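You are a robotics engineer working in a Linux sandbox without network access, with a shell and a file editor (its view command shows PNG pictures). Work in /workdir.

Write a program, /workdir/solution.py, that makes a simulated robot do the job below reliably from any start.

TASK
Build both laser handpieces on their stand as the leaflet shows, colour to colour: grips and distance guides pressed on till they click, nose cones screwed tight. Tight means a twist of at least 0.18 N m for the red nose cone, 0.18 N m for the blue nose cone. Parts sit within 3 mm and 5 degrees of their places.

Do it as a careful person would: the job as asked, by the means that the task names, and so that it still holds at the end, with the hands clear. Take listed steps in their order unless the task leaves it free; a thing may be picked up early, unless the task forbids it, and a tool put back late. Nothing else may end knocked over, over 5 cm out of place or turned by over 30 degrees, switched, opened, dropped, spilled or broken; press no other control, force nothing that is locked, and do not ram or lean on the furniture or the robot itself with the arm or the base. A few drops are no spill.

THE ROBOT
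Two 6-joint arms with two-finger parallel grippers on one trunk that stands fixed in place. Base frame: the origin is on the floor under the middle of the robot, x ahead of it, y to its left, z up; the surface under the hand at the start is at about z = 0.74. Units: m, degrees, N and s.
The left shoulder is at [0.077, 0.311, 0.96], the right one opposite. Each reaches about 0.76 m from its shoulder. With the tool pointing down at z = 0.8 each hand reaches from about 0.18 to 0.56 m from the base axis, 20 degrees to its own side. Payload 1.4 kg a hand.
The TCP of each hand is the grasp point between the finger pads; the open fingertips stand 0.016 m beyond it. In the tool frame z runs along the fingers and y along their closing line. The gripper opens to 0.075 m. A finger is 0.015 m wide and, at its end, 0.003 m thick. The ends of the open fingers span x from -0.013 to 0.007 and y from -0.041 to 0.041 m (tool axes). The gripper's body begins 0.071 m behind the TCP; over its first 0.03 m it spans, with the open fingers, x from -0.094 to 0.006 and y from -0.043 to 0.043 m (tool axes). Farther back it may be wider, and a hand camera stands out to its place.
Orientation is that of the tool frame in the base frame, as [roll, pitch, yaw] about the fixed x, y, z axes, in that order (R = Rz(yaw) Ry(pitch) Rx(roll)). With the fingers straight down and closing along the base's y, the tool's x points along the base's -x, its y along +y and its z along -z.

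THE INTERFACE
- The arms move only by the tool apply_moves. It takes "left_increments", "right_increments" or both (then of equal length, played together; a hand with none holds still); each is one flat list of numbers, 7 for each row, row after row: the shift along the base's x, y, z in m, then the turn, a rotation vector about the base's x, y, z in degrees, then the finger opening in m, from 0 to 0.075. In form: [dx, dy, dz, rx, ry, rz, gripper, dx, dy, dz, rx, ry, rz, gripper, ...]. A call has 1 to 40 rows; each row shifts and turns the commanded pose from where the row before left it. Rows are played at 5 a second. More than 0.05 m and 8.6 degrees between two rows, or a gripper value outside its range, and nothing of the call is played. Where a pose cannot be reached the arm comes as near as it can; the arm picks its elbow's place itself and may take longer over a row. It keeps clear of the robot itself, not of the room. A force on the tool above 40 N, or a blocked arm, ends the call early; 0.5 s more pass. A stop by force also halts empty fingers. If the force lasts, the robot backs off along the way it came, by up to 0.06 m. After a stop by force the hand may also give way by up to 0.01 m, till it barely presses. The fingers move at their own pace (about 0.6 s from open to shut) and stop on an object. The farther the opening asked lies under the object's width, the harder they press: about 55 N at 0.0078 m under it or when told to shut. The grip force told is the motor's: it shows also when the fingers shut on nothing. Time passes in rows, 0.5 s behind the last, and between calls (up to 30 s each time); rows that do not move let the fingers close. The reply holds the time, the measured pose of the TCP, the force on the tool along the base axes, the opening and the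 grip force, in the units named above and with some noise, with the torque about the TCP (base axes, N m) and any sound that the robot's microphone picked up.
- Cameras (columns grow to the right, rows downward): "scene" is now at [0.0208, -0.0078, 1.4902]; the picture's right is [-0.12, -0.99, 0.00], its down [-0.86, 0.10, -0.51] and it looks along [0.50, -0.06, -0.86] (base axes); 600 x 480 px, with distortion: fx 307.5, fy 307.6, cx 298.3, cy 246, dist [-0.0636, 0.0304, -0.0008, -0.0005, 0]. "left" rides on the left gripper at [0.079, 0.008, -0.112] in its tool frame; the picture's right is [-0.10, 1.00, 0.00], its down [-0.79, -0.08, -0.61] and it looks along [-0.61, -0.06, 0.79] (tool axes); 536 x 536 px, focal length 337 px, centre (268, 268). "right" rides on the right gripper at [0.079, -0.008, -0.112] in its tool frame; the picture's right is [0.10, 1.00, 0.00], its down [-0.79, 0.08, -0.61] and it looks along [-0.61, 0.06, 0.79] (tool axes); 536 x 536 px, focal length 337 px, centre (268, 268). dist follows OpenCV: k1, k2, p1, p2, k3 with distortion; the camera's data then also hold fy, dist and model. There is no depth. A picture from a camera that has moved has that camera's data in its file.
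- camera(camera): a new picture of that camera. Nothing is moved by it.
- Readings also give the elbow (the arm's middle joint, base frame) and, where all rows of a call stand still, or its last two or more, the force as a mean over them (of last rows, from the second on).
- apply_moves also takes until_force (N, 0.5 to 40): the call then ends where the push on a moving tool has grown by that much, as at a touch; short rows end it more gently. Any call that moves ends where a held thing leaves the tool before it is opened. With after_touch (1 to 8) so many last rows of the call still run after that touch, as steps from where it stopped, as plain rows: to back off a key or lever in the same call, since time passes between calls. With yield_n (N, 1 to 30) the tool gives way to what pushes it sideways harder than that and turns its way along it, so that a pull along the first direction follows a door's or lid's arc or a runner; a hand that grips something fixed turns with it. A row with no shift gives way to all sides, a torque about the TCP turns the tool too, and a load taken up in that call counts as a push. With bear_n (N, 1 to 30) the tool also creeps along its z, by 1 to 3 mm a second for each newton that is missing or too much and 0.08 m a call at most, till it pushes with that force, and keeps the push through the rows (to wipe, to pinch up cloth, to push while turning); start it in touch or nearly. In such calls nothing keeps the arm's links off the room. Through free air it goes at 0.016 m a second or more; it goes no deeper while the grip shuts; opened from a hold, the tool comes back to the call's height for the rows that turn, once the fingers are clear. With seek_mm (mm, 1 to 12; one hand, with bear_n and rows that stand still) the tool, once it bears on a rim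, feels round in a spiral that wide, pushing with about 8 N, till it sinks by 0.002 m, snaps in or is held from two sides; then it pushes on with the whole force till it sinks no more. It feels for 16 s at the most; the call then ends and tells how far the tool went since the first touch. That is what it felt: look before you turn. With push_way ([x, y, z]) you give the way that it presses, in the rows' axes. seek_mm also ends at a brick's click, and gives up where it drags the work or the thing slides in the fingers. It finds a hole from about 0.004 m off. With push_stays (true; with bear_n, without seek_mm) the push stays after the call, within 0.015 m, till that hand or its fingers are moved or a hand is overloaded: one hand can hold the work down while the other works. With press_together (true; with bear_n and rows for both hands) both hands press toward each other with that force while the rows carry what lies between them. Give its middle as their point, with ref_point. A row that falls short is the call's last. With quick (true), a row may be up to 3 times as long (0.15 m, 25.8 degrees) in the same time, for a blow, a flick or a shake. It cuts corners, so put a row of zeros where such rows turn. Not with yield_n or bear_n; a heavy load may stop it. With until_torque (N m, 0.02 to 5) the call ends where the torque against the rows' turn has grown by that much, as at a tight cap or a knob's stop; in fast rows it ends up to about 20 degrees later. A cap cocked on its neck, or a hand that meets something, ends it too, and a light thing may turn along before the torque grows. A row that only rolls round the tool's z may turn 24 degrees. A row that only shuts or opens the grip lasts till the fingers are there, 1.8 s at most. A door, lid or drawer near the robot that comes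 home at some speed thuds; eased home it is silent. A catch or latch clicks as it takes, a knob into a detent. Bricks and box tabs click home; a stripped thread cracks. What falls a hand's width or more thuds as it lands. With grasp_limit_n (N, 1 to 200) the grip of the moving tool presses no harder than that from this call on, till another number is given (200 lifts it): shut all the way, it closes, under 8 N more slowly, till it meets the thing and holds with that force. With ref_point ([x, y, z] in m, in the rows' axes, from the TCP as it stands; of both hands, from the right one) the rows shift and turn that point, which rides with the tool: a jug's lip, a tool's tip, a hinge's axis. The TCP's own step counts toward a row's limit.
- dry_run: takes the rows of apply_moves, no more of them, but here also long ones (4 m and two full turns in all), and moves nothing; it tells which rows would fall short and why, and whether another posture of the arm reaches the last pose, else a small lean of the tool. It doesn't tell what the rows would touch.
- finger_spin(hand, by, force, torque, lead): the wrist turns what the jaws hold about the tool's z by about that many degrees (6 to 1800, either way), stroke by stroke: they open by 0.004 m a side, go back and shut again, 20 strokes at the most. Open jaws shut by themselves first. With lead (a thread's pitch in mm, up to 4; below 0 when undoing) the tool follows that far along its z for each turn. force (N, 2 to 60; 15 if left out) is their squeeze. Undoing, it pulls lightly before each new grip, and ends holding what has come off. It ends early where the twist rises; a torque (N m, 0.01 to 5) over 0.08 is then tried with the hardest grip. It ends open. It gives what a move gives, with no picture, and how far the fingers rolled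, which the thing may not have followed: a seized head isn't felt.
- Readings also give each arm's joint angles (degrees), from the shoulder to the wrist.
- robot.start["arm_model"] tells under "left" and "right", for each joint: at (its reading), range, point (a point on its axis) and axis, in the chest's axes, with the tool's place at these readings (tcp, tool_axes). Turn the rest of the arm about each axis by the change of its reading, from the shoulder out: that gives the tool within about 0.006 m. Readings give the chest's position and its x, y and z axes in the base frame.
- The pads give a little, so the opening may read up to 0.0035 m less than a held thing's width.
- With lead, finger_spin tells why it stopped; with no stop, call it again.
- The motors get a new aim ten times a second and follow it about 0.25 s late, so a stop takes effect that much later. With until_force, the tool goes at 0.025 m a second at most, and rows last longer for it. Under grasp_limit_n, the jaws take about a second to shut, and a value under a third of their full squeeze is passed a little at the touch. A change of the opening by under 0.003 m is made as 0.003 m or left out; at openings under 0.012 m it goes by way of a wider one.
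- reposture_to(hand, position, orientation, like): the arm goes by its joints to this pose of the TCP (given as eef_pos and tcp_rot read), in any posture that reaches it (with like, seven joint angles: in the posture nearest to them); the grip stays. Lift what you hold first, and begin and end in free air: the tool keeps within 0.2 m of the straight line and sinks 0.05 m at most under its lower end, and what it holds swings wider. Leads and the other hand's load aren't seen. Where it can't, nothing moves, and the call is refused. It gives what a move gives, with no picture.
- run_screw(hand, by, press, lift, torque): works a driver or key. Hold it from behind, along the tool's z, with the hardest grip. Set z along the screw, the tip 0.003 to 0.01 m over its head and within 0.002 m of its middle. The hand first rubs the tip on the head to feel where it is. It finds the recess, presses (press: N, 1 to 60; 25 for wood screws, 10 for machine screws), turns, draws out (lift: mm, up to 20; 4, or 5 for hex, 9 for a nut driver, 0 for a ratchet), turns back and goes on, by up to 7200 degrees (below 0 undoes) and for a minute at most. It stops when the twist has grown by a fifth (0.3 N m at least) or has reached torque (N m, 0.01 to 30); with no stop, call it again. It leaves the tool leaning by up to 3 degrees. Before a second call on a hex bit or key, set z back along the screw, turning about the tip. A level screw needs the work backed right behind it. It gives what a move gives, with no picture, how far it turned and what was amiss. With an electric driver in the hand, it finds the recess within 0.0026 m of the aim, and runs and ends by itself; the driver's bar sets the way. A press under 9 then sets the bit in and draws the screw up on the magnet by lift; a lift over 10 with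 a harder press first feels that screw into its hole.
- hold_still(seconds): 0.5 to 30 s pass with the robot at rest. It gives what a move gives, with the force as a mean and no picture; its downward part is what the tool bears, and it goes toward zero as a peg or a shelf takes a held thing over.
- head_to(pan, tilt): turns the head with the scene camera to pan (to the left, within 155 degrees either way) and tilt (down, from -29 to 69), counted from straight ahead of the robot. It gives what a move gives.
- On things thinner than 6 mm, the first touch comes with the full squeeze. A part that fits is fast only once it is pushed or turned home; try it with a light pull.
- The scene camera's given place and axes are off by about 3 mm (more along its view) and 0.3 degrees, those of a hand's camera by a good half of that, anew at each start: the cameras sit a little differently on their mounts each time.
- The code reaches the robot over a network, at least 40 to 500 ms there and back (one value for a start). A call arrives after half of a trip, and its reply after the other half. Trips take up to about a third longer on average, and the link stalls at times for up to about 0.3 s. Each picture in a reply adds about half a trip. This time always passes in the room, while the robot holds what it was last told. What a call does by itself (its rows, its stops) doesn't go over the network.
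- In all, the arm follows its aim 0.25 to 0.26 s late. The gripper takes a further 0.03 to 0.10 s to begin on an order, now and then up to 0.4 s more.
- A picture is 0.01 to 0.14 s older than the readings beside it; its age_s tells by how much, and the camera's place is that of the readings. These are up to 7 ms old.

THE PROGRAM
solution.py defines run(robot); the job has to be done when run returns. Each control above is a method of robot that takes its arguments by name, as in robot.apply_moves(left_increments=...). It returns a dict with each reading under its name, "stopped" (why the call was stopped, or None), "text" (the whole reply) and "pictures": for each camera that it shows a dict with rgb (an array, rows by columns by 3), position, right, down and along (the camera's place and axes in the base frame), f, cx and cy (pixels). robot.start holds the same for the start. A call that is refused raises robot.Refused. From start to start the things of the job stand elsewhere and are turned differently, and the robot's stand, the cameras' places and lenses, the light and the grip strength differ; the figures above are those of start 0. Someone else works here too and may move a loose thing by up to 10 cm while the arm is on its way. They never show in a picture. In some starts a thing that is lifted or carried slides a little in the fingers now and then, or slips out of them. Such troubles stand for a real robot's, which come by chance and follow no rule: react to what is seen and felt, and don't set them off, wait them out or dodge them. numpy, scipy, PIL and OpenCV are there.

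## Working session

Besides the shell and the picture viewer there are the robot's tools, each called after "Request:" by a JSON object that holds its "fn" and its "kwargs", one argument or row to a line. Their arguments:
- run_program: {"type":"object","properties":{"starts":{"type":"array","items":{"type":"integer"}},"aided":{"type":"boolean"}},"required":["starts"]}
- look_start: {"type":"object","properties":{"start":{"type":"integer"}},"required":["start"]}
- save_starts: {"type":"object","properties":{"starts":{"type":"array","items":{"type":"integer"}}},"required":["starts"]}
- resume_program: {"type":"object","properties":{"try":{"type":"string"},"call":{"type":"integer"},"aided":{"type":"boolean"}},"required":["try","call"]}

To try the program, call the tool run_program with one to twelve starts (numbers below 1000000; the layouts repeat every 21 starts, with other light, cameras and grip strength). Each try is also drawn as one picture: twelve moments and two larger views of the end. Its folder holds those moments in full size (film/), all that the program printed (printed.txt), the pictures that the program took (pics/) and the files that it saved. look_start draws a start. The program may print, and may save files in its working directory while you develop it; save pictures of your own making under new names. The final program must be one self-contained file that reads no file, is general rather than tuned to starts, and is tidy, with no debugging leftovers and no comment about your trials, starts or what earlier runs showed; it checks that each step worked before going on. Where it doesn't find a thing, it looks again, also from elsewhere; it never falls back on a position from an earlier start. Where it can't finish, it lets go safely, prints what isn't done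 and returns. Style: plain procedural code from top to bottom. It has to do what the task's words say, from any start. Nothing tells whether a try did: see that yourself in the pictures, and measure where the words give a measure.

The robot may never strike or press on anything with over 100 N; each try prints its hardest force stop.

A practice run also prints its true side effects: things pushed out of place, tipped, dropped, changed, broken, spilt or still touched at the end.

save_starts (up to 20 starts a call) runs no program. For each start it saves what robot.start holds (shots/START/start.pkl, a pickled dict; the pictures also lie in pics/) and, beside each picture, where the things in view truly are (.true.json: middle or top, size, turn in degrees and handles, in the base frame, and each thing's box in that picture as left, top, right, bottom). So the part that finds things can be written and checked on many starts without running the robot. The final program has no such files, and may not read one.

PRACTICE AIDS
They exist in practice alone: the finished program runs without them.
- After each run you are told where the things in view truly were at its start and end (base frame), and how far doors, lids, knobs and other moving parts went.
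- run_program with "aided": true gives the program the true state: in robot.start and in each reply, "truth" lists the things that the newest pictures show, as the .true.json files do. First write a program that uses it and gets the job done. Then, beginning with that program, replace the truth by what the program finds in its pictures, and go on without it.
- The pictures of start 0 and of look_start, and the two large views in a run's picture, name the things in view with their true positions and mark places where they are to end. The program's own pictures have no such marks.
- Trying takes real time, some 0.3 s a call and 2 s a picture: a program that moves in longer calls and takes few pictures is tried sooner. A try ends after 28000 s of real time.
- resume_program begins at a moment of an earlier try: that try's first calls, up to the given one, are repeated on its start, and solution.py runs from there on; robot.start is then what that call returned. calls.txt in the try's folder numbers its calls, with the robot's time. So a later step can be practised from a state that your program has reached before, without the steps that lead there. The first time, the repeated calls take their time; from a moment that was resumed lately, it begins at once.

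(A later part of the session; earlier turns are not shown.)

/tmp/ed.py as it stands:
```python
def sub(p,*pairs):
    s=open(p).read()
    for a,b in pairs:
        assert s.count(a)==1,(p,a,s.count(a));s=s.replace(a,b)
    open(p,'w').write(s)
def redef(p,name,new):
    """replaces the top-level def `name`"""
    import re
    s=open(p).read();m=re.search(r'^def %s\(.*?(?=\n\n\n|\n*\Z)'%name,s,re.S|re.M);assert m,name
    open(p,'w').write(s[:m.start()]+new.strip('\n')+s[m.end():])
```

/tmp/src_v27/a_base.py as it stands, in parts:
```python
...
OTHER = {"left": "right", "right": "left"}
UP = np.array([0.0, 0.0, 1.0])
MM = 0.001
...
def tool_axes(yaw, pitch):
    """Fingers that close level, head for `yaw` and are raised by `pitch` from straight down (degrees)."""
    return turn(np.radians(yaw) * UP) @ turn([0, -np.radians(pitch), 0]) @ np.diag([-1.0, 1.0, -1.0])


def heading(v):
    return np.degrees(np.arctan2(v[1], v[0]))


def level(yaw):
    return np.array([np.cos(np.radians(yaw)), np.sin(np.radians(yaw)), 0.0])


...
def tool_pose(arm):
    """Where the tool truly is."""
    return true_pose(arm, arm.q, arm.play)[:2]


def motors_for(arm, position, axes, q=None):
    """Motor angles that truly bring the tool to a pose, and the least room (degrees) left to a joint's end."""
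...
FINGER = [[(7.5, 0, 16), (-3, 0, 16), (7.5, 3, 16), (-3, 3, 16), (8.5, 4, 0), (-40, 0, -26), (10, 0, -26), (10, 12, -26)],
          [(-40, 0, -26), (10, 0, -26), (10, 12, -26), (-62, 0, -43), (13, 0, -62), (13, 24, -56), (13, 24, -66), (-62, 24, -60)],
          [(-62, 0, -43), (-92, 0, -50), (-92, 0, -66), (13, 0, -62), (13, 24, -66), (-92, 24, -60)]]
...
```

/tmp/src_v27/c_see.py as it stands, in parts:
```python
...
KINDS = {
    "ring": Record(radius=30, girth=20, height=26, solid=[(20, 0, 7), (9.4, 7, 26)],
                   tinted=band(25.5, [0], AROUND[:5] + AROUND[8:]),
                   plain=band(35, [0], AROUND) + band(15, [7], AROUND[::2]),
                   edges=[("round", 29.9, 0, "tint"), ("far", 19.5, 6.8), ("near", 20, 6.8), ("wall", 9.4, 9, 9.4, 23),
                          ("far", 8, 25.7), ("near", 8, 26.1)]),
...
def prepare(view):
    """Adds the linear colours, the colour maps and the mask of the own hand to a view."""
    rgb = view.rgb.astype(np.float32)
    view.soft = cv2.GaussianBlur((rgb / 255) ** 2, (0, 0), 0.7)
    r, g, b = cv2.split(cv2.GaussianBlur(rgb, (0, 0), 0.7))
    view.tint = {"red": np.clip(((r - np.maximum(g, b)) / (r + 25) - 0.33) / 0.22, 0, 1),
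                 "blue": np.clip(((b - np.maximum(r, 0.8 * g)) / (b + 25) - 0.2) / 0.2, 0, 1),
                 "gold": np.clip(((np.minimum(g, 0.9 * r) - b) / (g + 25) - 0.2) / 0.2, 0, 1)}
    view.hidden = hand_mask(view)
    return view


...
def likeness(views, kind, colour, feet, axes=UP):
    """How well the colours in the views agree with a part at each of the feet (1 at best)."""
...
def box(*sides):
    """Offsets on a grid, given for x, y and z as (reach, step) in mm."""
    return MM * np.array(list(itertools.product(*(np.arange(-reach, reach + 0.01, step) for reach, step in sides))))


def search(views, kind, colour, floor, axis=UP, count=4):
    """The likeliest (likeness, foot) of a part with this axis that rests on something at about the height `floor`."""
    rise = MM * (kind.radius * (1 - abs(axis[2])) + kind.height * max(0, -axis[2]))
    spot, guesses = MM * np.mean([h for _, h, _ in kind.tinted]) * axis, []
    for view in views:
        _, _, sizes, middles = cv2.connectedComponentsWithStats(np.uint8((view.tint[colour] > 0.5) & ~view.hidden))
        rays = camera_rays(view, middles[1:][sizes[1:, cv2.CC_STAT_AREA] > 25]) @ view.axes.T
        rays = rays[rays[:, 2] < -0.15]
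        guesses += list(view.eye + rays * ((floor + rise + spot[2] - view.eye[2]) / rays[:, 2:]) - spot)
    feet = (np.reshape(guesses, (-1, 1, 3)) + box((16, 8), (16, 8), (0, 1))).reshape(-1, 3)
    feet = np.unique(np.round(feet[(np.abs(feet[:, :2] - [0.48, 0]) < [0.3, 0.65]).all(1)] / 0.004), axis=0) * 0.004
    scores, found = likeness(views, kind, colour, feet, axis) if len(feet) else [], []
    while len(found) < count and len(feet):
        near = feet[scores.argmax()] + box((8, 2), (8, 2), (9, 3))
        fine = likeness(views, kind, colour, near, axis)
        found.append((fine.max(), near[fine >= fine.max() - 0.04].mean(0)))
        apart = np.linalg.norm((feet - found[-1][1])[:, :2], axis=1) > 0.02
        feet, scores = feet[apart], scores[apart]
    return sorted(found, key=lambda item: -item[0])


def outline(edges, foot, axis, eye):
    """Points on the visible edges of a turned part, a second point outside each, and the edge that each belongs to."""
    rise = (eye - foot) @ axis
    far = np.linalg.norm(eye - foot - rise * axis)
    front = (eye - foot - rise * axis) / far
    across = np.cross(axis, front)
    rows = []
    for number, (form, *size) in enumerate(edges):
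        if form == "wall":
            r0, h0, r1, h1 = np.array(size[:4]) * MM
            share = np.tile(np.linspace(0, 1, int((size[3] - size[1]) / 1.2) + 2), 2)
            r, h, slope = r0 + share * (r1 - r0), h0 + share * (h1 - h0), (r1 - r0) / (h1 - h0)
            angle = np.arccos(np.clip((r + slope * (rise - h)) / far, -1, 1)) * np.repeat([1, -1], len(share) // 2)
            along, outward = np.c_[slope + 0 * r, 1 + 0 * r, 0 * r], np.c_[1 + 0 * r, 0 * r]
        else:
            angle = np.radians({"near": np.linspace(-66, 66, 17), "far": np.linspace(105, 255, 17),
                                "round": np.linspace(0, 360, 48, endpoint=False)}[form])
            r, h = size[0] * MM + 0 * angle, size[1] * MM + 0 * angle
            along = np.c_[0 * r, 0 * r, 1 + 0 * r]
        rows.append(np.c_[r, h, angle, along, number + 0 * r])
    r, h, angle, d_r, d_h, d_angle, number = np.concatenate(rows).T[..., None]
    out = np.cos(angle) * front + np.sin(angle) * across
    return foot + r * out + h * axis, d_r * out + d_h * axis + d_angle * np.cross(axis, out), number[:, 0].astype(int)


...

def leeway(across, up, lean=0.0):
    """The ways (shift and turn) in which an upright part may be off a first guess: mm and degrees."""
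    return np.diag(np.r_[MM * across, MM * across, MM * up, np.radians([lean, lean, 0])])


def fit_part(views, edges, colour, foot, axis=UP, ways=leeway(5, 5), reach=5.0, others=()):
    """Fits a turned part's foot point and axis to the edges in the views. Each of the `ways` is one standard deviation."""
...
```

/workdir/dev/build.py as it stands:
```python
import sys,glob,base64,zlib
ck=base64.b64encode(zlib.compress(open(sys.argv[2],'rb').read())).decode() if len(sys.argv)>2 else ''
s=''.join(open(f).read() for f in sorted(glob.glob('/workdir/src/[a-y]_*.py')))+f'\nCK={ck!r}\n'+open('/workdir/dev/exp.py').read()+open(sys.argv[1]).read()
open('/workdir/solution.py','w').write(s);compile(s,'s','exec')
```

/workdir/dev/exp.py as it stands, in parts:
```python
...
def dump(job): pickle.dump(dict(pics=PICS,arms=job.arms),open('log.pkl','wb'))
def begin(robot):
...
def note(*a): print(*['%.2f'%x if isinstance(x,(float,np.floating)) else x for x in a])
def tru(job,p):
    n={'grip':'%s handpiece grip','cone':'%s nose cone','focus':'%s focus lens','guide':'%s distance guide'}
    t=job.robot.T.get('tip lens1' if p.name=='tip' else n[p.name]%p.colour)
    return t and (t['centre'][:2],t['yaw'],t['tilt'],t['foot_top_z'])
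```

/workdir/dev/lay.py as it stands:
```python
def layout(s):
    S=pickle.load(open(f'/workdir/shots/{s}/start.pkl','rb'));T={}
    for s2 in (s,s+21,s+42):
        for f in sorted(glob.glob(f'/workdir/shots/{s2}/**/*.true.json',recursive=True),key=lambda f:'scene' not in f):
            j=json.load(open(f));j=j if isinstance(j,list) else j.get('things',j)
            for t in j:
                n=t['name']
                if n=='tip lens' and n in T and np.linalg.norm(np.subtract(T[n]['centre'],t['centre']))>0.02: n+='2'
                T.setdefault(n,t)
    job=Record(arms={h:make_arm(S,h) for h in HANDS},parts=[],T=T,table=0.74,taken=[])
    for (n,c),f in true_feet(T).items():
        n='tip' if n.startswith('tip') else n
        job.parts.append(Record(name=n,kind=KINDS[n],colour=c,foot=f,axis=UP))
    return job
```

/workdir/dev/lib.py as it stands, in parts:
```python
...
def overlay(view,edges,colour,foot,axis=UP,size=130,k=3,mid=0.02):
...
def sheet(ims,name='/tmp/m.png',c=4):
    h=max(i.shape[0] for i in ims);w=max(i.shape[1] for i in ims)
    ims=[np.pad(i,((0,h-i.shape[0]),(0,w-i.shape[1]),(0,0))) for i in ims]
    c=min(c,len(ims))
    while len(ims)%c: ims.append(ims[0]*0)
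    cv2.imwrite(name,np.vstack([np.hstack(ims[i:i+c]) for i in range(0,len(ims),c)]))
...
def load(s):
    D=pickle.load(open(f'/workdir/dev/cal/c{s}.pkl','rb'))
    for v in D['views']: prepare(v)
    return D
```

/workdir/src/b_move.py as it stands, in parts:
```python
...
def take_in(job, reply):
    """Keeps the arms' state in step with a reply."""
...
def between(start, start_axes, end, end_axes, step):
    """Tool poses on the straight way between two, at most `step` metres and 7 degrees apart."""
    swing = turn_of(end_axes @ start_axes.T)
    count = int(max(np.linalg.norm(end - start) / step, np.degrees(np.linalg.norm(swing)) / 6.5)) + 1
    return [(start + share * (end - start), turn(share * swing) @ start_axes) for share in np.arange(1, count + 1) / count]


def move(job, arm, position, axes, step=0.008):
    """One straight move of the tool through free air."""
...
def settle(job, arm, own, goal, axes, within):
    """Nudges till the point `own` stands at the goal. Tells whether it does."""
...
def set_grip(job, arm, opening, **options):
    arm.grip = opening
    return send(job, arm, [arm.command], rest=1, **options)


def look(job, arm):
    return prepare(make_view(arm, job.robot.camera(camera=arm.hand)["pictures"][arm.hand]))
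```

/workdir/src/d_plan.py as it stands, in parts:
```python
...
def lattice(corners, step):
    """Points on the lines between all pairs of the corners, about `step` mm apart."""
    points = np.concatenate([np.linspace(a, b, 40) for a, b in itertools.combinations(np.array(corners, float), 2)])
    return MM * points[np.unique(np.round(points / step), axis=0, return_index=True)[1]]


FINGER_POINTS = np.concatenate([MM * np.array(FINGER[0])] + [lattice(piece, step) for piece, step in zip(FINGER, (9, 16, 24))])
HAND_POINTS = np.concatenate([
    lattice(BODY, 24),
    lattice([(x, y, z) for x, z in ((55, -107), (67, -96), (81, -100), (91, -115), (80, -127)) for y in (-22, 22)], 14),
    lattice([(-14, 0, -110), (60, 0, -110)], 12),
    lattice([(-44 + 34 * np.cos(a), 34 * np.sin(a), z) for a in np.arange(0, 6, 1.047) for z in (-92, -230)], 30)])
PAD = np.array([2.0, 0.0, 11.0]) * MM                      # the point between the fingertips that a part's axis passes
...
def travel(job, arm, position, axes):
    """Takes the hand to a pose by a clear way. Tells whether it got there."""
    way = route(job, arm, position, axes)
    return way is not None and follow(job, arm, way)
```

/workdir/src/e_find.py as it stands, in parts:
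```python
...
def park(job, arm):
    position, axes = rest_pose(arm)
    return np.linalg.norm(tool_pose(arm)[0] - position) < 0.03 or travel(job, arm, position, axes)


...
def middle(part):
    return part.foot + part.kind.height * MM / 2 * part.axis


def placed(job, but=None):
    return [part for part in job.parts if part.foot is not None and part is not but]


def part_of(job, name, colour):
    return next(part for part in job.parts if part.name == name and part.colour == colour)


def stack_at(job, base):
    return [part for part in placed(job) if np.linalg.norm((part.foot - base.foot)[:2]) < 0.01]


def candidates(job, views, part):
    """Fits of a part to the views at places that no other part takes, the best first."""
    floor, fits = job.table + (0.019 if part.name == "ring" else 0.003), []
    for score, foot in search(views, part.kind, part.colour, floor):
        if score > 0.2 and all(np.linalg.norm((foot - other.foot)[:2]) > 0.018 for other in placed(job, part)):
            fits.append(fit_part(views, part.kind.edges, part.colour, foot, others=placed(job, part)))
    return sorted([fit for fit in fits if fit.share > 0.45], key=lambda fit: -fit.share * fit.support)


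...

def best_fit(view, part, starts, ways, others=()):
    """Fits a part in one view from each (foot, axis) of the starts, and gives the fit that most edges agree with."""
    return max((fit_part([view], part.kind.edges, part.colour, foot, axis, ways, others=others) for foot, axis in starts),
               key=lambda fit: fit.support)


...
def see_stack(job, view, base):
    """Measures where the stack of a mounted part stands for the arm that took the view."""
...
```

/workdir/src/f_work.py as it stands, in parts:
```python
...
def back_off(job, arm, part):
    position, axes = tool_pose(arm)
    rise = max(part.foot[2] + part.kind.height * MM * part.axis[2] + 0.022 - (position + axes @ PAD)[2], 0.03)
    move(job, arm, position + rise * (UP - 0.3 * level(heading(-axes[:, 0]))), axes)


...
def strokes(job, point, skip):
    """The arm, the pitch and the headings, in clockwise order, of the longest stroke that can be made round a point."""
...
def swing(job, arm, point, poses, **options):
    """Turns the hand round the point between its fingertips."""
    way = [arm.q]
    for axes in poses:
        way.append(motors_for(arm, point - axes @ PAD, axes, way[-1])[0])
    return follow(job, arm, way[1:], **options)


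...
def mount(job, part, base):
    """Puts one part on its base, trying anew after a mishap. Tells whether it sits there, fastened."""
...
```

View /tmp/m.png

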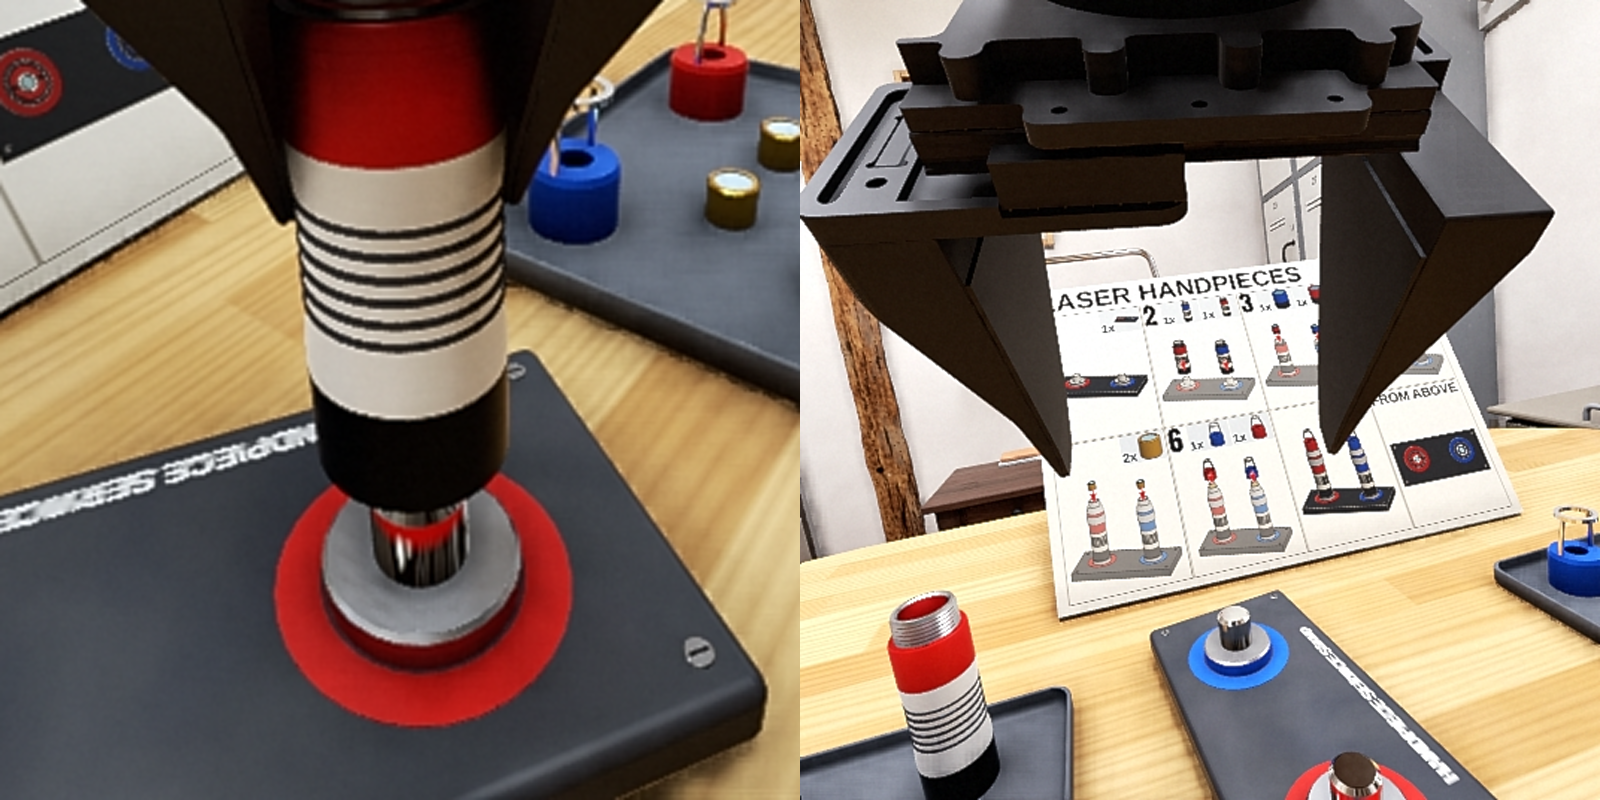

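```bash
cd /workdir && cat > /tmp/a.py <<'E'
exec(open('/workdir/dev/lib.py').read());exec(open('/workdir/dev/lay.py').read())
from scipy.spatial import cKDTree
def cloud(position,axes,opening):
    f=FINGER_POINTS+[0,opening/2,0];return position+np.concatenate([f,f*[1,-1,1],HAND_POINTS])@axes.T
job=layout(114%21);job.parts=[p for p in job.parts if p.name in('ring',)]
ring=part_of(job,'ring','red');foot=ring.foot+0.008*UP
L,R=job.arms['left'],job.arms['right']
for h,pitch,sw in itertools.product((20,30),(55,65,75),(0,-25)):
    ax=tool_axes(heading(foot-L.points[0])+sw,pitch);p=foot+h*MM*UP-ax@(PAD+[0,0,0.002]);room=motors_for(L,p,ax,L.home)[1]
    A=cloud(p,ax,0.034);t=cKDTree(A);out=[]
    c=A[A[:,2]>foot[2]+0.085];cone=np.linalg.norm((c-foot)[:,:2],axis=1).min()-0.0195
    for yaw in range(100,-21,-20):
        a2=tool_axes(yaw,15);B=cloud(foot+0.099*UP-a2@PAD,a2,0.05);out.append(t.query(B)[0].min()*1000)
    print(h,pitch,sw,'room %.0f'%room,'table %.0f'%((A[:,2].min()-0.74)*1000),'cone %.0f'%(cone*1000),np.round(out))
E
python3 /tmp/a.py
```

```text
20 55 0 room 28 table 40 cone -7 [1. 4. 2. 3. 2. 2. 3.]
20 55 -25 room 30 table 40 cone -7 [2. 3. 3. 1. 3. 3. 1.]
20 65 0 room 24 table 19 cone 6 [2. 3. 3. 4. 1. 2. 4.]
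20 65 -25 room 27 table 19 cone 6 [5. 3. 1. 2. 2. 2. 2.]
20 75 0 room 22 table -7 cone 19 [12. 12.  8.  8. 11.  5. 14.]
20 75 -25 room 25 table -7 cone 19 [16. 12. 11. 10.  6. 12.  6.]
30 55 0 room 28 table 50 cone -7 [2. 4. 3. 1. 3. 2. 2.]
30 55 -25 room 30 table 50 cone -7 [2. 2. 2. 2. 3. 2. 2.]
30 65 0 room 24 table 29 cone 5 [3. 2. 2. 3. 3. 1. 4.]
30 65 -25 room 27 table 29 cone 5 [3. 4. 2. 1. 4. 3. 2.]
30 75 0 room 22 table 3 cone 19 [11. 10.  8.  5. 10.  2. 12.]
30 75 -25 room 25 table 3 cone 19 [11.  9. 11.  8.  2.  9.  5.]
```

```bash
cd /workdir && cat > /tmp/a.py <<'E'
exec(open('/workdir/dev/lib.py').read());exec(open('/workdir/dev/lay.py').read())
from scipy.spatial import cKDTree
FP=np.concatenate([lattice(p,4) for p in FINGER])
def cloud(position,axes,opening):
    f=FP+[0,opening/2,0];return position+np.concatenate([f,f*[1,-1,1],HAND_POINTS])@axes.T
foot=np.array([0,0,0.767])
for h,pitch in ((5,62),(10,66),(15,68),(25,72),(35,76)):
    ax=tool_axes(0,pitch);p=foot+h*MM*UP-ax@(PAD+[0,0,0.002])
    A=cloud(p,ax,0.034);t=cKDTree(A)
    c=A[A[:,2]>foot[2]+0.085];cone=np.linalg.norm((c-foot)[:,:2],axis=1).min()-0.0195
    print(h,pitch,'table %.0f'%((A[:,2].min()-0.74)*1000),'cone %.0f'%(cone*1000))
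    for p2 in (15,30,45,60):
        out=[]
        for yaw in range(40,181,20):
            a2=tool_axes(yaw,p2);B=cloud(foot+0.101*UP-a2@PAD,a2,0.048);out.append(t.query(B)[0].min()*1000)
        print('     ',p2,np.round(out))
E
python3 /tmp/a.py
```

```text
5 62 table 14 cone 1
      15 [1. 1. 1. 1. 1. 1. 1. 2.]
      30 [1. 1. 1. 2. 1. 1. 2. 4.]
      45 [1. 1. 3. 1. 1. 1. 1. 8.]
      60 [ 1.  1.  1.  1.  1.  1.  4. 11.]
10 66 table 8 cone 6
      15 [1. 2. 1. 1. 1. 1. 1. 3.]
      30 [ 1.  1.  2.  1.  1.  1.  2. 10.]
      45 [ 1.  2.  1.  1.  2.  1.  7. 15.]
      60 [ 1.  1.  1.  0.  2.  1.  9. 18.]
15 68 table 7 cone 9
      15 [1. 3. 2. 0. 2. 2. 1. 5.]
      30 [ 1.  2.  2.  1.  2.  3.  5. 13.]
      45 [ 1.  1.  1.  1.  4.  3. 11. 19.]
      60 [ 1.  1.  1.  1.  5.  5. 13. 21.]
25 72 table 7 cone 14
      15 [1. 6. 4. 2. 7. 7. 3. 9.]
      30 [ 1.  3.  2.  2.  9.  9. 10. 19.]
      45 [ 2.  1.  1.  4.  8. 10. 17. 26.]
      60 [ 2.  1.  1.  5.  8. 10. 18. 26.]
35 76 table 7 cone 13
      15 [ 1.  5.  4.  4.  6. 10.  6. 11.]
      30 [ 2.  2.  1.  5. 10. 11. 17. 25.]
      45 [ 2.  1.  1.  7.  9. 11. 19. 27.]
      60 [ 2.  1.  2.  6.  8. 12. 19. 27.]
```

```bash
cd /workdir && cat > /tmp/body.py <<'E'
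def screw(job,cone,base):
    arm,pitch,yaws=strokes(job,base.foot+0.096*UP,stack_at(job,base))
    poses,turned=[tool_axes(yaw,pitch) for yaw in yaws],0.0
    arm.grip,axes=0.06,poses[len(poses)//2]
    park(job,job.arms[OTHER[arm.hand]]);travel(job,arm,base.foot+0.16*UP-axes@PAD,axes);see_stack(job,look(job,arm),base)
    move(job,arm,base.foot+0.102*UP-axes@PAD,axes);see_stack(job,look(job,arm),base)
    r0=tru(job,cone)[1]-tru(job,base)[1];g0=tru(job,base)[1]
    S=Record(yaw=0,point=None)
    def rep(*a):
        r=job.reply;T=np.array(r[arm.hand+'_ft_torque']);Fo=np.array(r[arm.hand+'_contact_force']);ax=tool_pose(arm)[1]
        c,g=tru(job,cone),tru(job,base)
        note('X',*a,'hand',yaws[0]-heading(ax[:,1])+90,'over',(-(c[1]-g[1]-r0)+180)%360-180,'grip',(g0-g[1])%360,'T',(T-np.cross(ax@PAD,Fo))[2],'stop' if r['stopped'] else '')
    def regrip():
        set_grip(job,arm,0.054)
        S.point=point=base.foot+(101-min(turned/180,6))*MM*UP
        swing(job,arm,point,[a for _,a in between(point,tool_pose(arm)[1],point,poses[0],1)]);settle(job,arm,PAD,point,poses[0],2*MM);set_grip(job,arm,0.0);S.yaw=yaws[0]
    def go(total,step,force=3,**o):
        n=int(round(total/step));swing(job,arm,S.point,[tool_axes(S.yaw-step*(k+1),pitch) for k in range(n)],force=force,**o)
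        S.yaw=heading(tool_pose(arm)[1][:,1])-90 if job.reply['stopped'] else S.yaw-total
    while turned<1040:
        regrip();a=min(yaws[0]-yaws[-1],1041-turned);go(a,a/22);turned+=a;rep('free')
    regrip()
    for k in range(26): go(3,3);rep('step')
    regrip();go(3,1);rep('pre')
    for step in (0.5,2,6):
        for lim in (0.1,0.2,0.3,0.45,0.7):
            if S.yaw-yaws[-1]<30: regrip();go(3,1);rep('pre')
            go(12 if step<6 else 24,step,until_torque=lim);rep('cmp',step,lim)
    for force in (10,18):
        regrip()
        for k in range(4): go(4,1,force=force);rep('press',force)
    regrip();go(60,6);rep('long')
    for k in range(3): take_in(job,job.robot.hold_still(seconds=1));rep('rest')
    for k in range(8): go(-3,-3);rep('undo')
    set_grip(job,arm,0.054);back_off(job,arm,cone);return True
def run(robot):
    job=begin(robot)
    try:
        ring,grip,focus,cone=[part_of(job,n,'red') for n in('ring','grip','focus','cone')]
        mount(job,grip,ring);mount(job,focus,grip);mount(job,cone,grip)
    finally: dump(job);print(' '*2500)
E
python3 dev/build.py /tmp/body.py
```

```text
(no output)
```

Request:
{"fn": "run_program", "kwargs": {
  "starts": [114,115],
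  "aided": true
}}

```text
start 114: the program ran to its end; ended at 522 s after 266 calls; force stops 0; side effects: none; picture: runs/030_start114/film.png
truly, at the start (base frame, m): handpiece stand middle [0.5, -0.033, 0.762], turned 59.0 degrees; red focus lens middle [0.43, -0.245, 0.757], turned -90.0 degrees; tip lens middle [0.475, -0.265, 0.752], turned -90.0 degrees; blue focus lens middle [0.43, -0.335, 0.757], turned -90.0 degrees; tip lens middle [0.475, -0.315, 0.752], turned -90.0 degrees; red handpiece grip middle [0.515, 0.165, 0.792], turned -90.0 degrees; red nose cone middle [0.435, 0.255, 0.77], turned -90.0 degrees; red distance guide middle [0.52, -0.348, 0.771], turned -90.0 degrees; blue handpiece grip middle [0.515, 0.255, 0.792], turned -90.0 degrees; blue nose cone middle [0.435, 0.165, 0.77], turned -90.0 degrees; blue distance guide middle [0.52, -0.232, 0.771], turned -90.0 degrees; grip tray middle [0.475, 0.21, 0.747], turned -90.0 degrees; optics tray middle [0.475, -0.29, 0.747], turned -90.0 degrees; handpiece leaflet middle [0.732, 0.012, 0.873], turned -86.0 degrees
truly, at the end (base frame, m): handpiece stand middle [0.5, -0.033, 0.762], turned 59.0 degrees; tip lens middle [0.475, -0.265, 0.752], turned -90.0 degrees; blue focus lens middle [0.43, -0.335, 0.757], turned -90.0 degrees; tip lens middle [0.475, -0.315, 0.752], turned -90.0 degrees; red handpiece grip middle [0.465, -0.08, 0.816], turned 96.0 degrees; red nose cone middle [0.465, -0.08, 0.878], turned 66.0 degrees; red distance guide middle [0.52, -0.348, 0.771], turned -90.0 degrees; blue handpiece grip middle [0.515, 0.255, 0.792], turned -90.0 degrees; blue nose cone middle [0.435, 0.165, 0.77], turned -90.0 degrees; blue distance guide middle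 [0.52, -0.232, 0.771], turned -90.0 degrees; optics tray middle [0.475, -0.29, 0.747], turned -90.0 degrees; handpiece leaflet middle [0.732, 0.012, 0.873], turned -86.0 degrees; grip tray middle [0.475, 0.21, 0.747], turned -90.0 degrees

start 115: the program ran to its end; ended at 513 s after 278 calls; force stops 0; side effects: none; picture: runs/030_start115/film.png
truly, at the start (base frame, m): handpiece stand middle [0.488, 0.005, 0.762], turned -103.0 degrees; red focus lens middle [0.481, -0.199, 0.757], turned -89.0 degrees; tip lens middle [0.526, -0.219, 0.752], turned -89.0 degrees; blue focus lens middle [0.482, -0.289, 0.757], turned -89.0 degrees; tip lens middle [0.527, -0.269, 0.752], turned -89.0 degrees; red handpiece grip middle [0.563, 0.222, 0.792], turned -100.0 degrees; red nose cone middle [0.501, 0.325, 0.77], turned -100.0 degrees; red distance guide middle [0.572, -0.301, 0.771], turned -89.0 degrees; blue handpiece grip middle [0.579, 0.31, 0.792], turned -100.0 degrees; blue nose cone middle [0.484, 0.236, 0.77], turned -100.0 degrees; blue distance guide middle [0.571, -0.185, 0.771], turned -89.0 degrees; optics tray middle [0.527, -0.244, 0.747], turned -89.0 degrees; grip tray middle [0.532, 0.273, 0.747], turned -100.0 degrees
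truly, at the end (base frame, m): handpiece stand middle [0.488, 0.005, 0.762], turned -103.0 degrees; tip lens middle [0.526, -0.219, 0.752], turned -89.0 degrees; blue focus lens middle [0.482, -0.289, 0.757], turned -89.0 degrees; tip lens middle [0.527, -0.269, 0.752], turned -89.0 degrees; red handpiece grip middle [0.507, 0.06, 0.816], turned 130.0 degrees; red nose cone middle [0.507, 0.06, 0.878], turned 38.0 degrees; red distance guide middle [0.572, -0.301, 0.771], turned -89.0 degrees; blue handpiece grip middle [0.579, 0.31, 0.792], turned -100.0 degrees; blue nose cone middle [0.484, 0.236, 0.77], turned -100.0 degrees; blue distance guide middle [0.571, -0.185, 0.771], turned -89.0 degrees; grip tray middle [0.532, 0.273, 0.747], turned -100.0 degrees; handpiece leaflet middle [0.778, 0.095, 0.873], turned -80.0 degrees; optics tray middle [0.527, -0.244, 0.747], turned -89.0 degrees
```

```bash
cd /workdir && for s in 114 115; do grep -E "^X|crack" runs/030_start$s/printed.txt | sed 's/^X //; s/hand/h/; s/over/o/; s/grip/g/; s/\.00//g' | tr -s ' ' > /tmp/x$s; done; paste /tmp/x114 /tmp/x115 | column -t -s$'\t'
```

```text
bash: column: command not found
```

```bash
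paste -d'|' /tmp/x114 /tmp/x115 | tail -n +7 | sed -E 's/h ([0-9]+\.[0-9])[0-9]/h \1/g'
```

```text
free h 131.8 o -152 g 0 T 0.07 |free h 131.1 o -161 g 0 T 0.03 
free h 116.7 o -34 g 0 T 0.09 |free h 116.3 o -45 g 0 T 0.06 
step h 362.6 o -31 g 0 T 0.08 |step h 3.0 o -42 g 0 T 0.04 
step h 5.6 o -28 g 0 T 0.04 |step h 6.4 o -39 g 0 T 0.07 
step h 8.4 o -25 g 0 T 0.04 |step h 8.5 o -37 g 0 T 0.05 
step h 11.5 o -22 g 0 T 0.05 |step h 11.7 o -34 g 0 T 0.07 
step h 14.4 o -19 g 0 T 0.06 |step h 14.7 o -31 g 0 T 0.06 
step h 17.6 o -16 g 0 T 0.06 |step h 17.6 o -28 g 0 T 0.02 
step h 20.2 o -13 g 0 T 0.06 |step h 20.7 o -25 g 0 T 0.07 
step h 23.4 o -10 g 0 T 0.04 |step h 23.8 o -22 g 0 T 0.04 
step h 26.3 o -7 g 0 T 0.09 |step h 26.4 o -19 g 0 T 0.09 
step h 29.2 o -4 g 0 T 0.05 |step h 30 o -16 g 0 T 0.06 
step h 32.4 o -1 g 0 T 0.07 |step h 32.5 o -13 g 0 T 0.09 
step h 35.0 o 2 g 0 T 0.08 |step h 35.6 o -10 g 0 T 0.04 
step h 38.4 o 5 g 0 T 0.09 |step h 38.6 o -7 g 0 T 0.08 
step h 40.9 o 7 g 1 T 0.11 |step h 41.5 o -4 g 0 T 0.07 
step h 43.6 o 8 g 2 T 0.18 |step h 44.7 o -1 g 0 T 0.04 
step h 46.7 o 11 g 3 T 0.25 |step h 47.4 o 2 g 0 T 0.07 
step h 49.7 o 12 g 5 T 0.16 |step h 50.1 o 4 g 0 T 0.09 
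step h 52.6 o 12 g 7 T 0.15 |step h 52.8 o 6 g 1 T 0.13 
step h 55.6 o 13 g 9 T 0.16 |step h 55.8 o 8 g 2 T 0.17 
step h 58.3 o 14 g 11 T 0.20 |step h 58.7 o 10 g 3 T 0.18 
step h 61.0 o 16 g 12 T 0.21 |step h 61.7 o 12 g 4 T 0.22 
step h 64.0 o 17 g 14 T 0.27 |step h 64.6 o 12 g 6 T 0.21 
step h 67.2 o 18 g 16 T 0.36 |step h 67.8 o 14 g 8 T 0.15 
step h 70.1 o 19 g 18 T 0.24 |step h 70.5 o 14 g 10 T 0.20 
step h 73.1 o 19 g 21 T 0.24 |step h 73.5 o 15 g 12 T 0.29 
step h 76.1 o 20 g 23 T 0.25 |step h 76.4 o 16 g 14 T 0.19 
pre h 361.7 o 21 g 26 T 0.14 |pre h 2.0 o 16 g 16 T 0.15 
cmp 0.50 0.10 h 5.3 o 21 g 29 T 0.01 stop|cmp 0.50 0.10 h 7.1 o 17 g 20 T -0.01 stop
cmp 0.50 0.20 h 16.4 o 22 g 39 T 0.08 |cmp 0.50 0.20 h 17.9 o 19 g 29 T 0.14 
cmp 0.50 0.30 h 28.1 o 22 g 50 T 0.14 |cmp 0.50 0.30 h 20.5 o 18 g 32 T -0.04 stop
cmp 0.50 0.45 h 40.3 o 23 g 61 T 0.16 |cmp 0.50 0.45 h 31.4 o 19 g 42 T 0.19 
cmp 0.50 0.70 h 51.7 o 24 g 71 T 0.14 |cmp 0.50 0.70 h 43 o 20 g 52 T 0.13 
cmp 2 0.10 h 52.8 o 25 g 72 T -0.04 stop|cmp 2 0.10 h 44.0 o 20 g 53 T -0.04 stop
cmp 2 0.20 h 63.3 o 26 g 78 T 0.21 |cmp 2 0.20 h 45 o 20 g 54 T -0.09 stop
cmp 2 0.30 h 67.2 o 26 g 81 T -0.07 stop|cmp 2 0.30 h 55.2 o 23 g 61 T 0.20 
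cmp 2 0.45 h 76.9 o 28 g 89 T 0.29 |cmp 2 0.45 h 67.0 o 24 g 70 T 0.20 
cmp 2 0.70 h 88.2 o 30 g 96 T 0.37 |cmp 2 0.70 h 78.8 o 25 g 76 T 0.22 
cmp 6 0.10 h 90.8 o 31 g 97 T -0.21 stop|cmp 6 0.10 h 80.9 o 25 g 77 T -0.09 stop
cmp 6 0.20 h 92.4 o 31 g 98 T -0.21 stop|cmp 6 0.20 h 81.9 o 25 g 78 T -0.10 stop
cmp 6 0.30 h 94.6 o 31 g 99 T -0.10 stop|cmp 6 0.30 h 83.1 o 25 g 79 T -0.06 stop
cmp 6 0.45 h 96.2 o 31 g 100 T -0.10 stop|cmp 6 0.45 h 85.7 o 26 g 81 T -0.12 stop
cmp 6 0.70 h 99.1 o 33 g 101 T -0.06 stop|cmp 6 0.70 h 92.6 o 27 g 84 T -0.09 stop
press 10 h 361.8 o 32 g 104 T 0.12 |press 10 h 2.1 o 28 g 86 T 0.18 
press 10 h 5.7 o 32 g 107 T 0.17 |press 10 h 5.6 o 27 g 90 T 0.22 
press 10 h 9.8 o 32 g 111 T 0.23 |press 10 h 9.7 o 28 g 93 T 0.21 
press 10 h 13.8 o 33 g 114 T 0.23 |press 10 h 13.7 o 28 g 97 T 0.18 
press 18 h 361.7 o 32 g 118 T 0.10 |press 18 h 1.9 o 28 g 100 T 0.16 
press 18 h 5.4 o 33 g 121 T 0.23 |press 18 h 5.6 o 28 g 104 T 0.18 
press 18 h 9.6 o 32 g 126 T 0.21 |press 18 h 9.6 o 28 g 108 T 0.15 
press 18 h 13.4 o 33 g 129 T 0.19 |press 18 h 13.6 o 29 g 111 T 0.21 
long h 58.4 o 34 g 137 T 0.09 |long h 55.8 o 32 g 126 T 0.52 
rest h 58.4 o 34 g 137 T 0.07 |rest h 58.2 o 32 g 128 T 0.10 
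rest h 58.4 o 34 g 137 T 0.13 |rest h 58.3 o 32 g 128 T 0.08 
rest h 58.4 o 34 g 137 T 0.10 |rest h 58.3 o 32 g 128 T 0.10 
undo h 56.8 o 33 g 137 T -0.09 |undo h 57.1 o 32 g 127 T -0.12 
undo h 53.8 o 33 g 136 T -0.14 |undo h 54.6 o 32 g 125 T -0.24 
undo h 51 o 33 g 135 T -0.15 |undo h 51.4 o 31 g 123 T -0.18 
undo h 47.0 o 33 g 134 T -0.04 stop|undo h 48.3 o 31 g 121 T -0.18 
undo h 43.9 o 33 g 134 T -0.09 |undo h 45.2 o 31 g 119 T -0.17 
undo h 41.1 o 33 g 134 T -0.09 |undo h 42.2 o 31 g 118 T -0.19 
undo h 38.0 o 33 g 134 T -0.06 |undo h 39.5 o 31 g 115 T -0.17 
undo h 35.0 o 33 g 134 T -0.07 |undo h 36.5 o 31 g 113 T -0.18 
```

```bash
cd /workdir && python3 - <<'E'
exec(open('/tmp/ed.py').read())
C='/workdir/src/c_see.py'
sub(C,
('''    view.tint = {"red"''','''    yellow = np.clip((np.minimum(g, 0.9 * r) - b) / (g + 25), 0, 1)
    wood = np.minimum(cv2.medianBlur(np.uint8(255 * yellow), 91) / np.float32(255), 0.4)
    view.tint = {"red"'''),
('''np.clip(((np.minimum(g, 0.9 * r) - b) / (g + 25) - 0.2) / 0.2, 0, 1)}''','''np.clip((yellow - np.maximum(wood + 0.12, 0.2)) / (0.2 - 0.25 * wood), 0, 1)}'''),
('''    for number, (form, *size) in enumerate(edges):
        if form == "wall":''','''    for number, (form, *size) in enumerate(edges):
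        if form in ("far", "round") and rise < size[1] * MM:
            continue
        if form == "wall":'''),
('''def leeway(across, up, lean=0.0):
    """The ways (shift and turn) in which an upright part may be off a first guess: mm and degrees."""
    return np.diag(np.r_[MM * across, MM * across, MM * up, np.radians([lean, lean, 0])])''',
'''def leeway(across, up, lean=0.0, spin=0.0):
    """The ways (shift and turn) in which a part may be off a first guess: mm and degrees."""
    return np.diag(np.r_[MM * across, MM * across, MM * up, np.radians([lean, lean, spin])])'''))
E
cat > /tmp/a.py <<'E'
exec(open('/workdir/dev/lib.py').read())
ims=[]
for r,idx in (('027_start109',74),('027_start110',76),('029_start114',66),('029_start112',-9),('027_start101',9),('029_start114',54)):
    v=prepare(pickle.load(open(f'runs/{r}/log.pkl','rb'))['pics'][idx]);im=v.rgb[:360,:,::-1].copy()
    ims.append(np.vstack([im,np.uint8(255*np.dstack([v.tint['blue'],v.tint['gold'],v.tint['red']]))[:360]]))
sheet([cv2.resize(i,None,fx=.75,fy=.75,interpolation=cv2.INTER_AREA) for i in ims],c=3)
E
python3 /tmp/a.py
```

```text
(no output)
```

View /tmp/m.png

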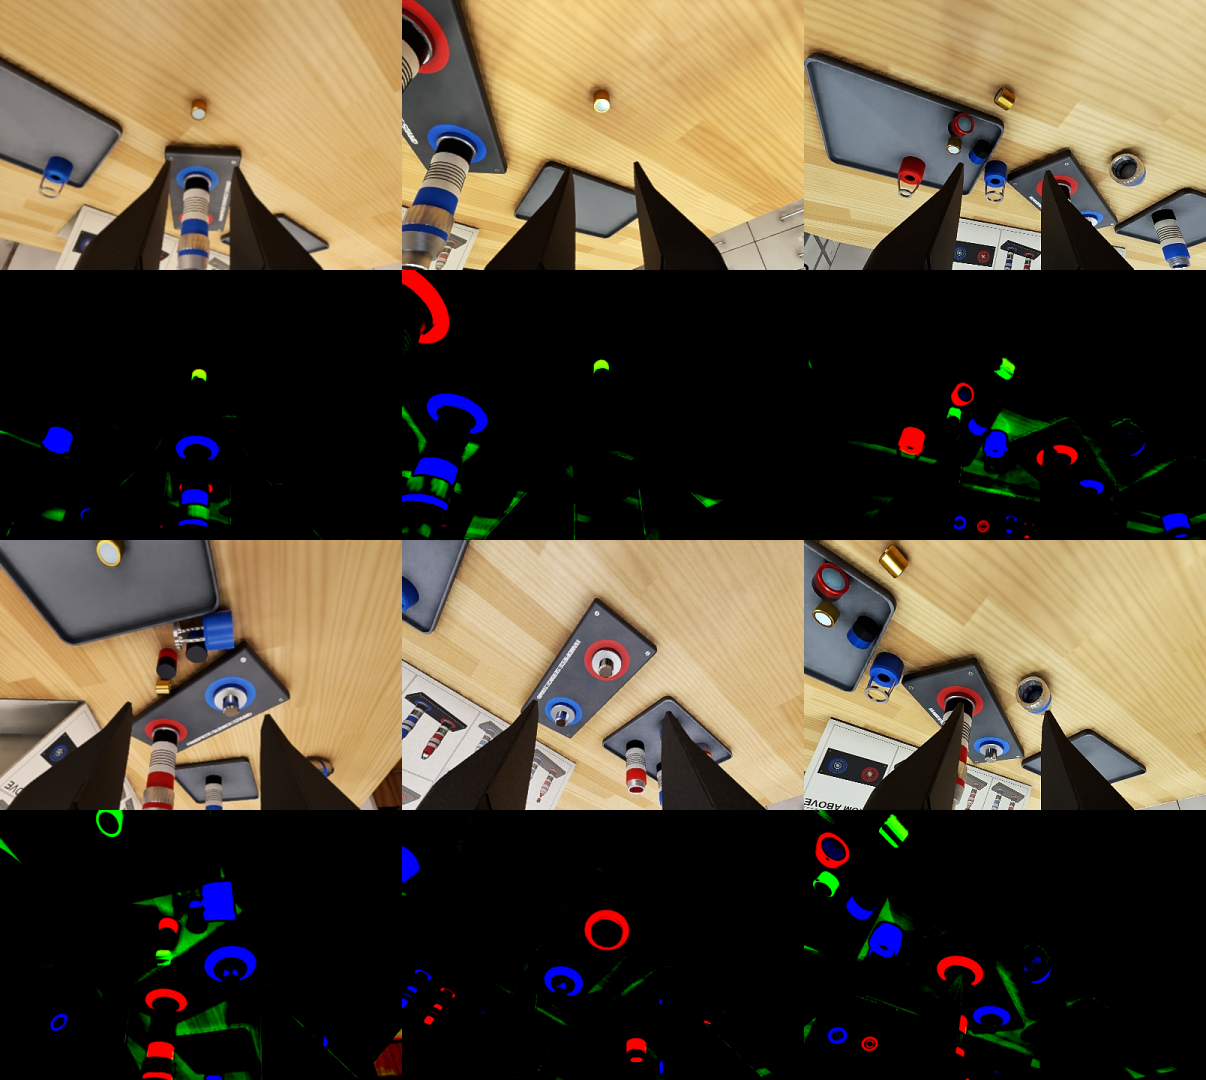

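```bash
cd /workdir && python3 - <<'E'
exec(open('/tmp/ed.py').read())
C='/workdir/src/c_see.py';E_='/workdir/src/e_find.py'
sub(C,('''def search(views, kind, colour, floor, axis=UP, count=4):''','''def underside(kind, axis):
    """How far below its foot a part with this axis reaches."""
    return MM * max(r * np.linalg.norm(axis[:2]) - h * axis[2] for r, *ends in kind.solid for h in ends)


def search(views, kind, colour, floor, axis=UP, count=4):'''),
('''    rise = MM * (kind.radius * (1 - abs(axis[2])) + kind.height * max(0, -axis[2]))
''',''),
('''(floor + rise + spot[2] - view.eye[2])''','''(floor + underside(kind, axis) + spot[2] - view.eye[2])'''))
redef(E_,'candidates','''
def postures(part):
    """The axes with which a part may rest after a fall."""
    dip = np.radians(16 if part.name == "cone" else 0)
    lying = [np.cos(dip) * level(yaw) - np.sin(dip) * UP for yaw in range(0, 360, 20)]
    return [UP] + lying * (part.name != "ring") + [-UP] * (part.name == "focus")


def candidates(job, views, part, axes):
    """Fits of a part to the views at places that no other part takes, the best first."""
    floor, others, fits = job.table + (0.019 if part.name == "ring" else 0.003), placed(job, part), []
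    likely = [(score, foot, axis) for axis in axes for score, foot in search(views, part.kind, part.colour, floor, axis)
              if score > 0.2 and all(np.linalg.norm((foot + part.kind.height * MM / 2 * axis - middle(other))[:2]) > 0.018
                                     for other in others)]
    for score, foot, axis in sorted(likely, key=lambda item: -item[0] - 0.2 * item[2][2])[:8]:
        ways = leeway(5, 5) if abs(axis[2]) > 0.9 else leeway(5, 4, 2, 10)
        fit = best_fit(views, part, [(foot, axis)], ways, others)
        if fit.share < 0.6 and score > 0.4:
            fit = best_fit(views, part, [(foot + shift, axis) for shift in box((3, 6), (3, 6), (3, 6))], ways, others)
        fit.score = likeness(views, part.kind, part.colour, fit.foot[None], fit.axis)[0]
        fits.append(fit)
    return sorted([fit for fit in fits if fit.share > 0.45 and fit.score > 0.1], key=lambda fit: -fit.share - 0.5 * fit.score)
''')
redef(E_,'best_fit','''
def best_fit(views, part, starts, ways, others=()):
    """Fits a part to the views from each (foot, axis) of the starts, and gives the fit that most edges agree with."""
    return max((fit_part(views, part.kind.edges, part.colour, foot, axis, ways, others=others) for foot, axis in starts),
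               key=lambda fit: fit.support)
''')
s=open(E_).read().replace('best_fit(view, ','best_fit([view], ');open(E_,'w').write(s)
E
cat > /tmp/lie.py <<'E'
exec(open('/workdir/dev/lib.py').read())
ims=[]
for s in (112,113,114,115):
    L=pickle.load(open(f'/workdir/runs/029_start{s}/log.pkl','rb'));_,T=pickle.load(open(f'/workdir/runs/029_start{s}/scene.pkl','rb'))
    V=[v for v in L['pics'] if v.tag=='near']
    for t in T:
        if t['tilt']>30 and t['centre'][2]>0.7:
            c=np.array(t['centre']);views=[prepare(v) for v in V if np.linalg.norm(np.cross(v.tool_axes[:,2],c*[1,1,0]+[0,0,.74]-v.tool))<0.015]
            name=next(k for k in KINDS if k in t['name']);colour='gold' if name=='tip' else t['name'].split()[0]
            part=Record(name=name,kind=KINDS[name],colour=colour,foot=None);job=Record(table=0.74,parts=[])
            if not views: print(s,t['name'],'no views');continue
            t0=time.time();F=candidates(job,views,part,postures(part))
            print(s,t['name'],t['tilt'],t['yaw'],len(views),'%.0fs'%(time.time()-t0),[(((f.foot+f.axis*part.kind.height*MM/2-c)*1000).round().tolist(),round(heading(f.axis)),round(np.degrees(np.arccos(f.axis[2]))),round(float(f.share),2),round(f.score,2)) for f in F[:3]])
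            for v in views[1:2]:
                f=F[0] if F else Record(foot=c,axis=UP)
                ims.append(overlay(v,part.kind.edges,colour,f.foot,f.axis,size=100,k=3,mid=part.kind.height*MM/2))
sheet(ims,c=5)
E
python3 /tmp/lie.py
```

```text
112 red focus lens 180 2.0 3 1s [([-4.0, -6.0, 3.0], 0, 180, 0.79, np.float64(0.91))]
112 tip lens 90 78.0 3 1s [([-19.0, -153.0, 2.0], 0, 0, 0.97, np.float64(0.65)), ([-2.0, -6.0, 2.0], 168, 89, 0.61, np.float64(0.88)), ([-3.0, -6.0, 3.0], 170, 88, 0.61, np.float64(0.88))]
112 blue focus lens 180 150.0 3 1s []
112 red distance guide 90 -91.0 3 1s [([-5.0, -6.0, 2.0], 179, 89, 0.82, np.float64(0.91)), ([-5.0, -6.0, 2.0], 179, 89, 0.81, np.float64(0.91)), ([-4.0, -5.0, 2.0], 176, 89, 0.61, np.float64(0.91))]
112 blue distance guide 90 84.0 4 2s [([-32.0, -2.0, 2.0], 173, 90, 0.59, np.float64(0.6)), ([-32.0, -2.0, 2.0], 173, 90, 0.59, np.float64(0.59)), ([-32.0, -3.0, 2.0], 177, 90, 0.48, np.float64(0.7))]
113 red focus lens 90 154.0 3 1s [([5.0, -3.0, -1.0], -117, 88, 0.91, np.float64(0.91)), ([5.0, -3.0, -1.0], -117, 88, 0.91, np.float64(0.91)), ([5.0, -3.0, -1.0], -117, 88, 0.9, np.float64(0.91))]
113 blue focus lens 90 177.0 3 1s [([14.0, -19.0, -11.0], 89, 97, 0.53, np.float64(0.46))]
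113 red handpiece grip 90 -100.0 3 2s []
113 red distance guide 90 64.0 3 2s [([-22.0, 10.0, -1.0], 153, 90, 0.59, np.float64(0.9)), ([-22.0, 9.0, -0.0], 155, 89, 0.57, np.float64(0.91))]
114 red focus lens 63 -94.0 3 2s [([-6.0, -0.0, 2.0], 147, 87, 0.52, np.float64(0.78)), ([-3.0, 0.0, -0.0], 155, 87, 0.47, np.float64(0.8)), ([-7.0, -0.0, -1.0], 179, 89, 0.51, np.float64(0.23))]
114 tip lens 90 -15.0 3 0s [([77.0, -31.0, 4.0], 0, 0, 0.94, np.float64(0.74)), ([-7.0, 1.0, 2.0], -104, 91, 0.91, np.float64(0.61)), ([-8.0, 0.0, 2.0], -108, 87, 0.9, np.float64(0.6))]
114 blue focus lens 90 -99.0 3 1s [([-7.0, 2.0, 2.0], -9, 91, 0.68, np.float64(0.88)), ([-7.0, 2.0, 2.0], -9, 92, 0.67, np.float64(0.89))]
114 blue nose cone 106 153.0 3 1s [([-9.0, 1.0, 2.0], 67, 104, 0.83, np.float64(0.75)), ([-11.0, 2.0, 3.0], 76, 104, 0.51, np.float64(0.72))]
115 red focus lens 90 173.0 2 0s [([319.0, 1.0, -2.0], -15, 90, 0.67, np.float64(0.27))]
115 blue focus lens 90 -175.0 3 1s [([-1.0, -2.0, -0.0], 95, 90, 0.76, np.float64(0.89)), ([-1.0, -1.0, -0.0], 97, 89, 0.75, np.float64(0.9)), ([-1.0, -2.0, -1.0], 93, 90, 0.75, np.float64(0.87))]
115 blue distance guide 90 -20.0 3 1s [([-10.0, -27.0, -1.0], -111, 89, 0.6, np.float64(0.65)), ([-10.0, -28.0, -0.0], -111, 88, 0.5, np.float64(0.66))]
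```

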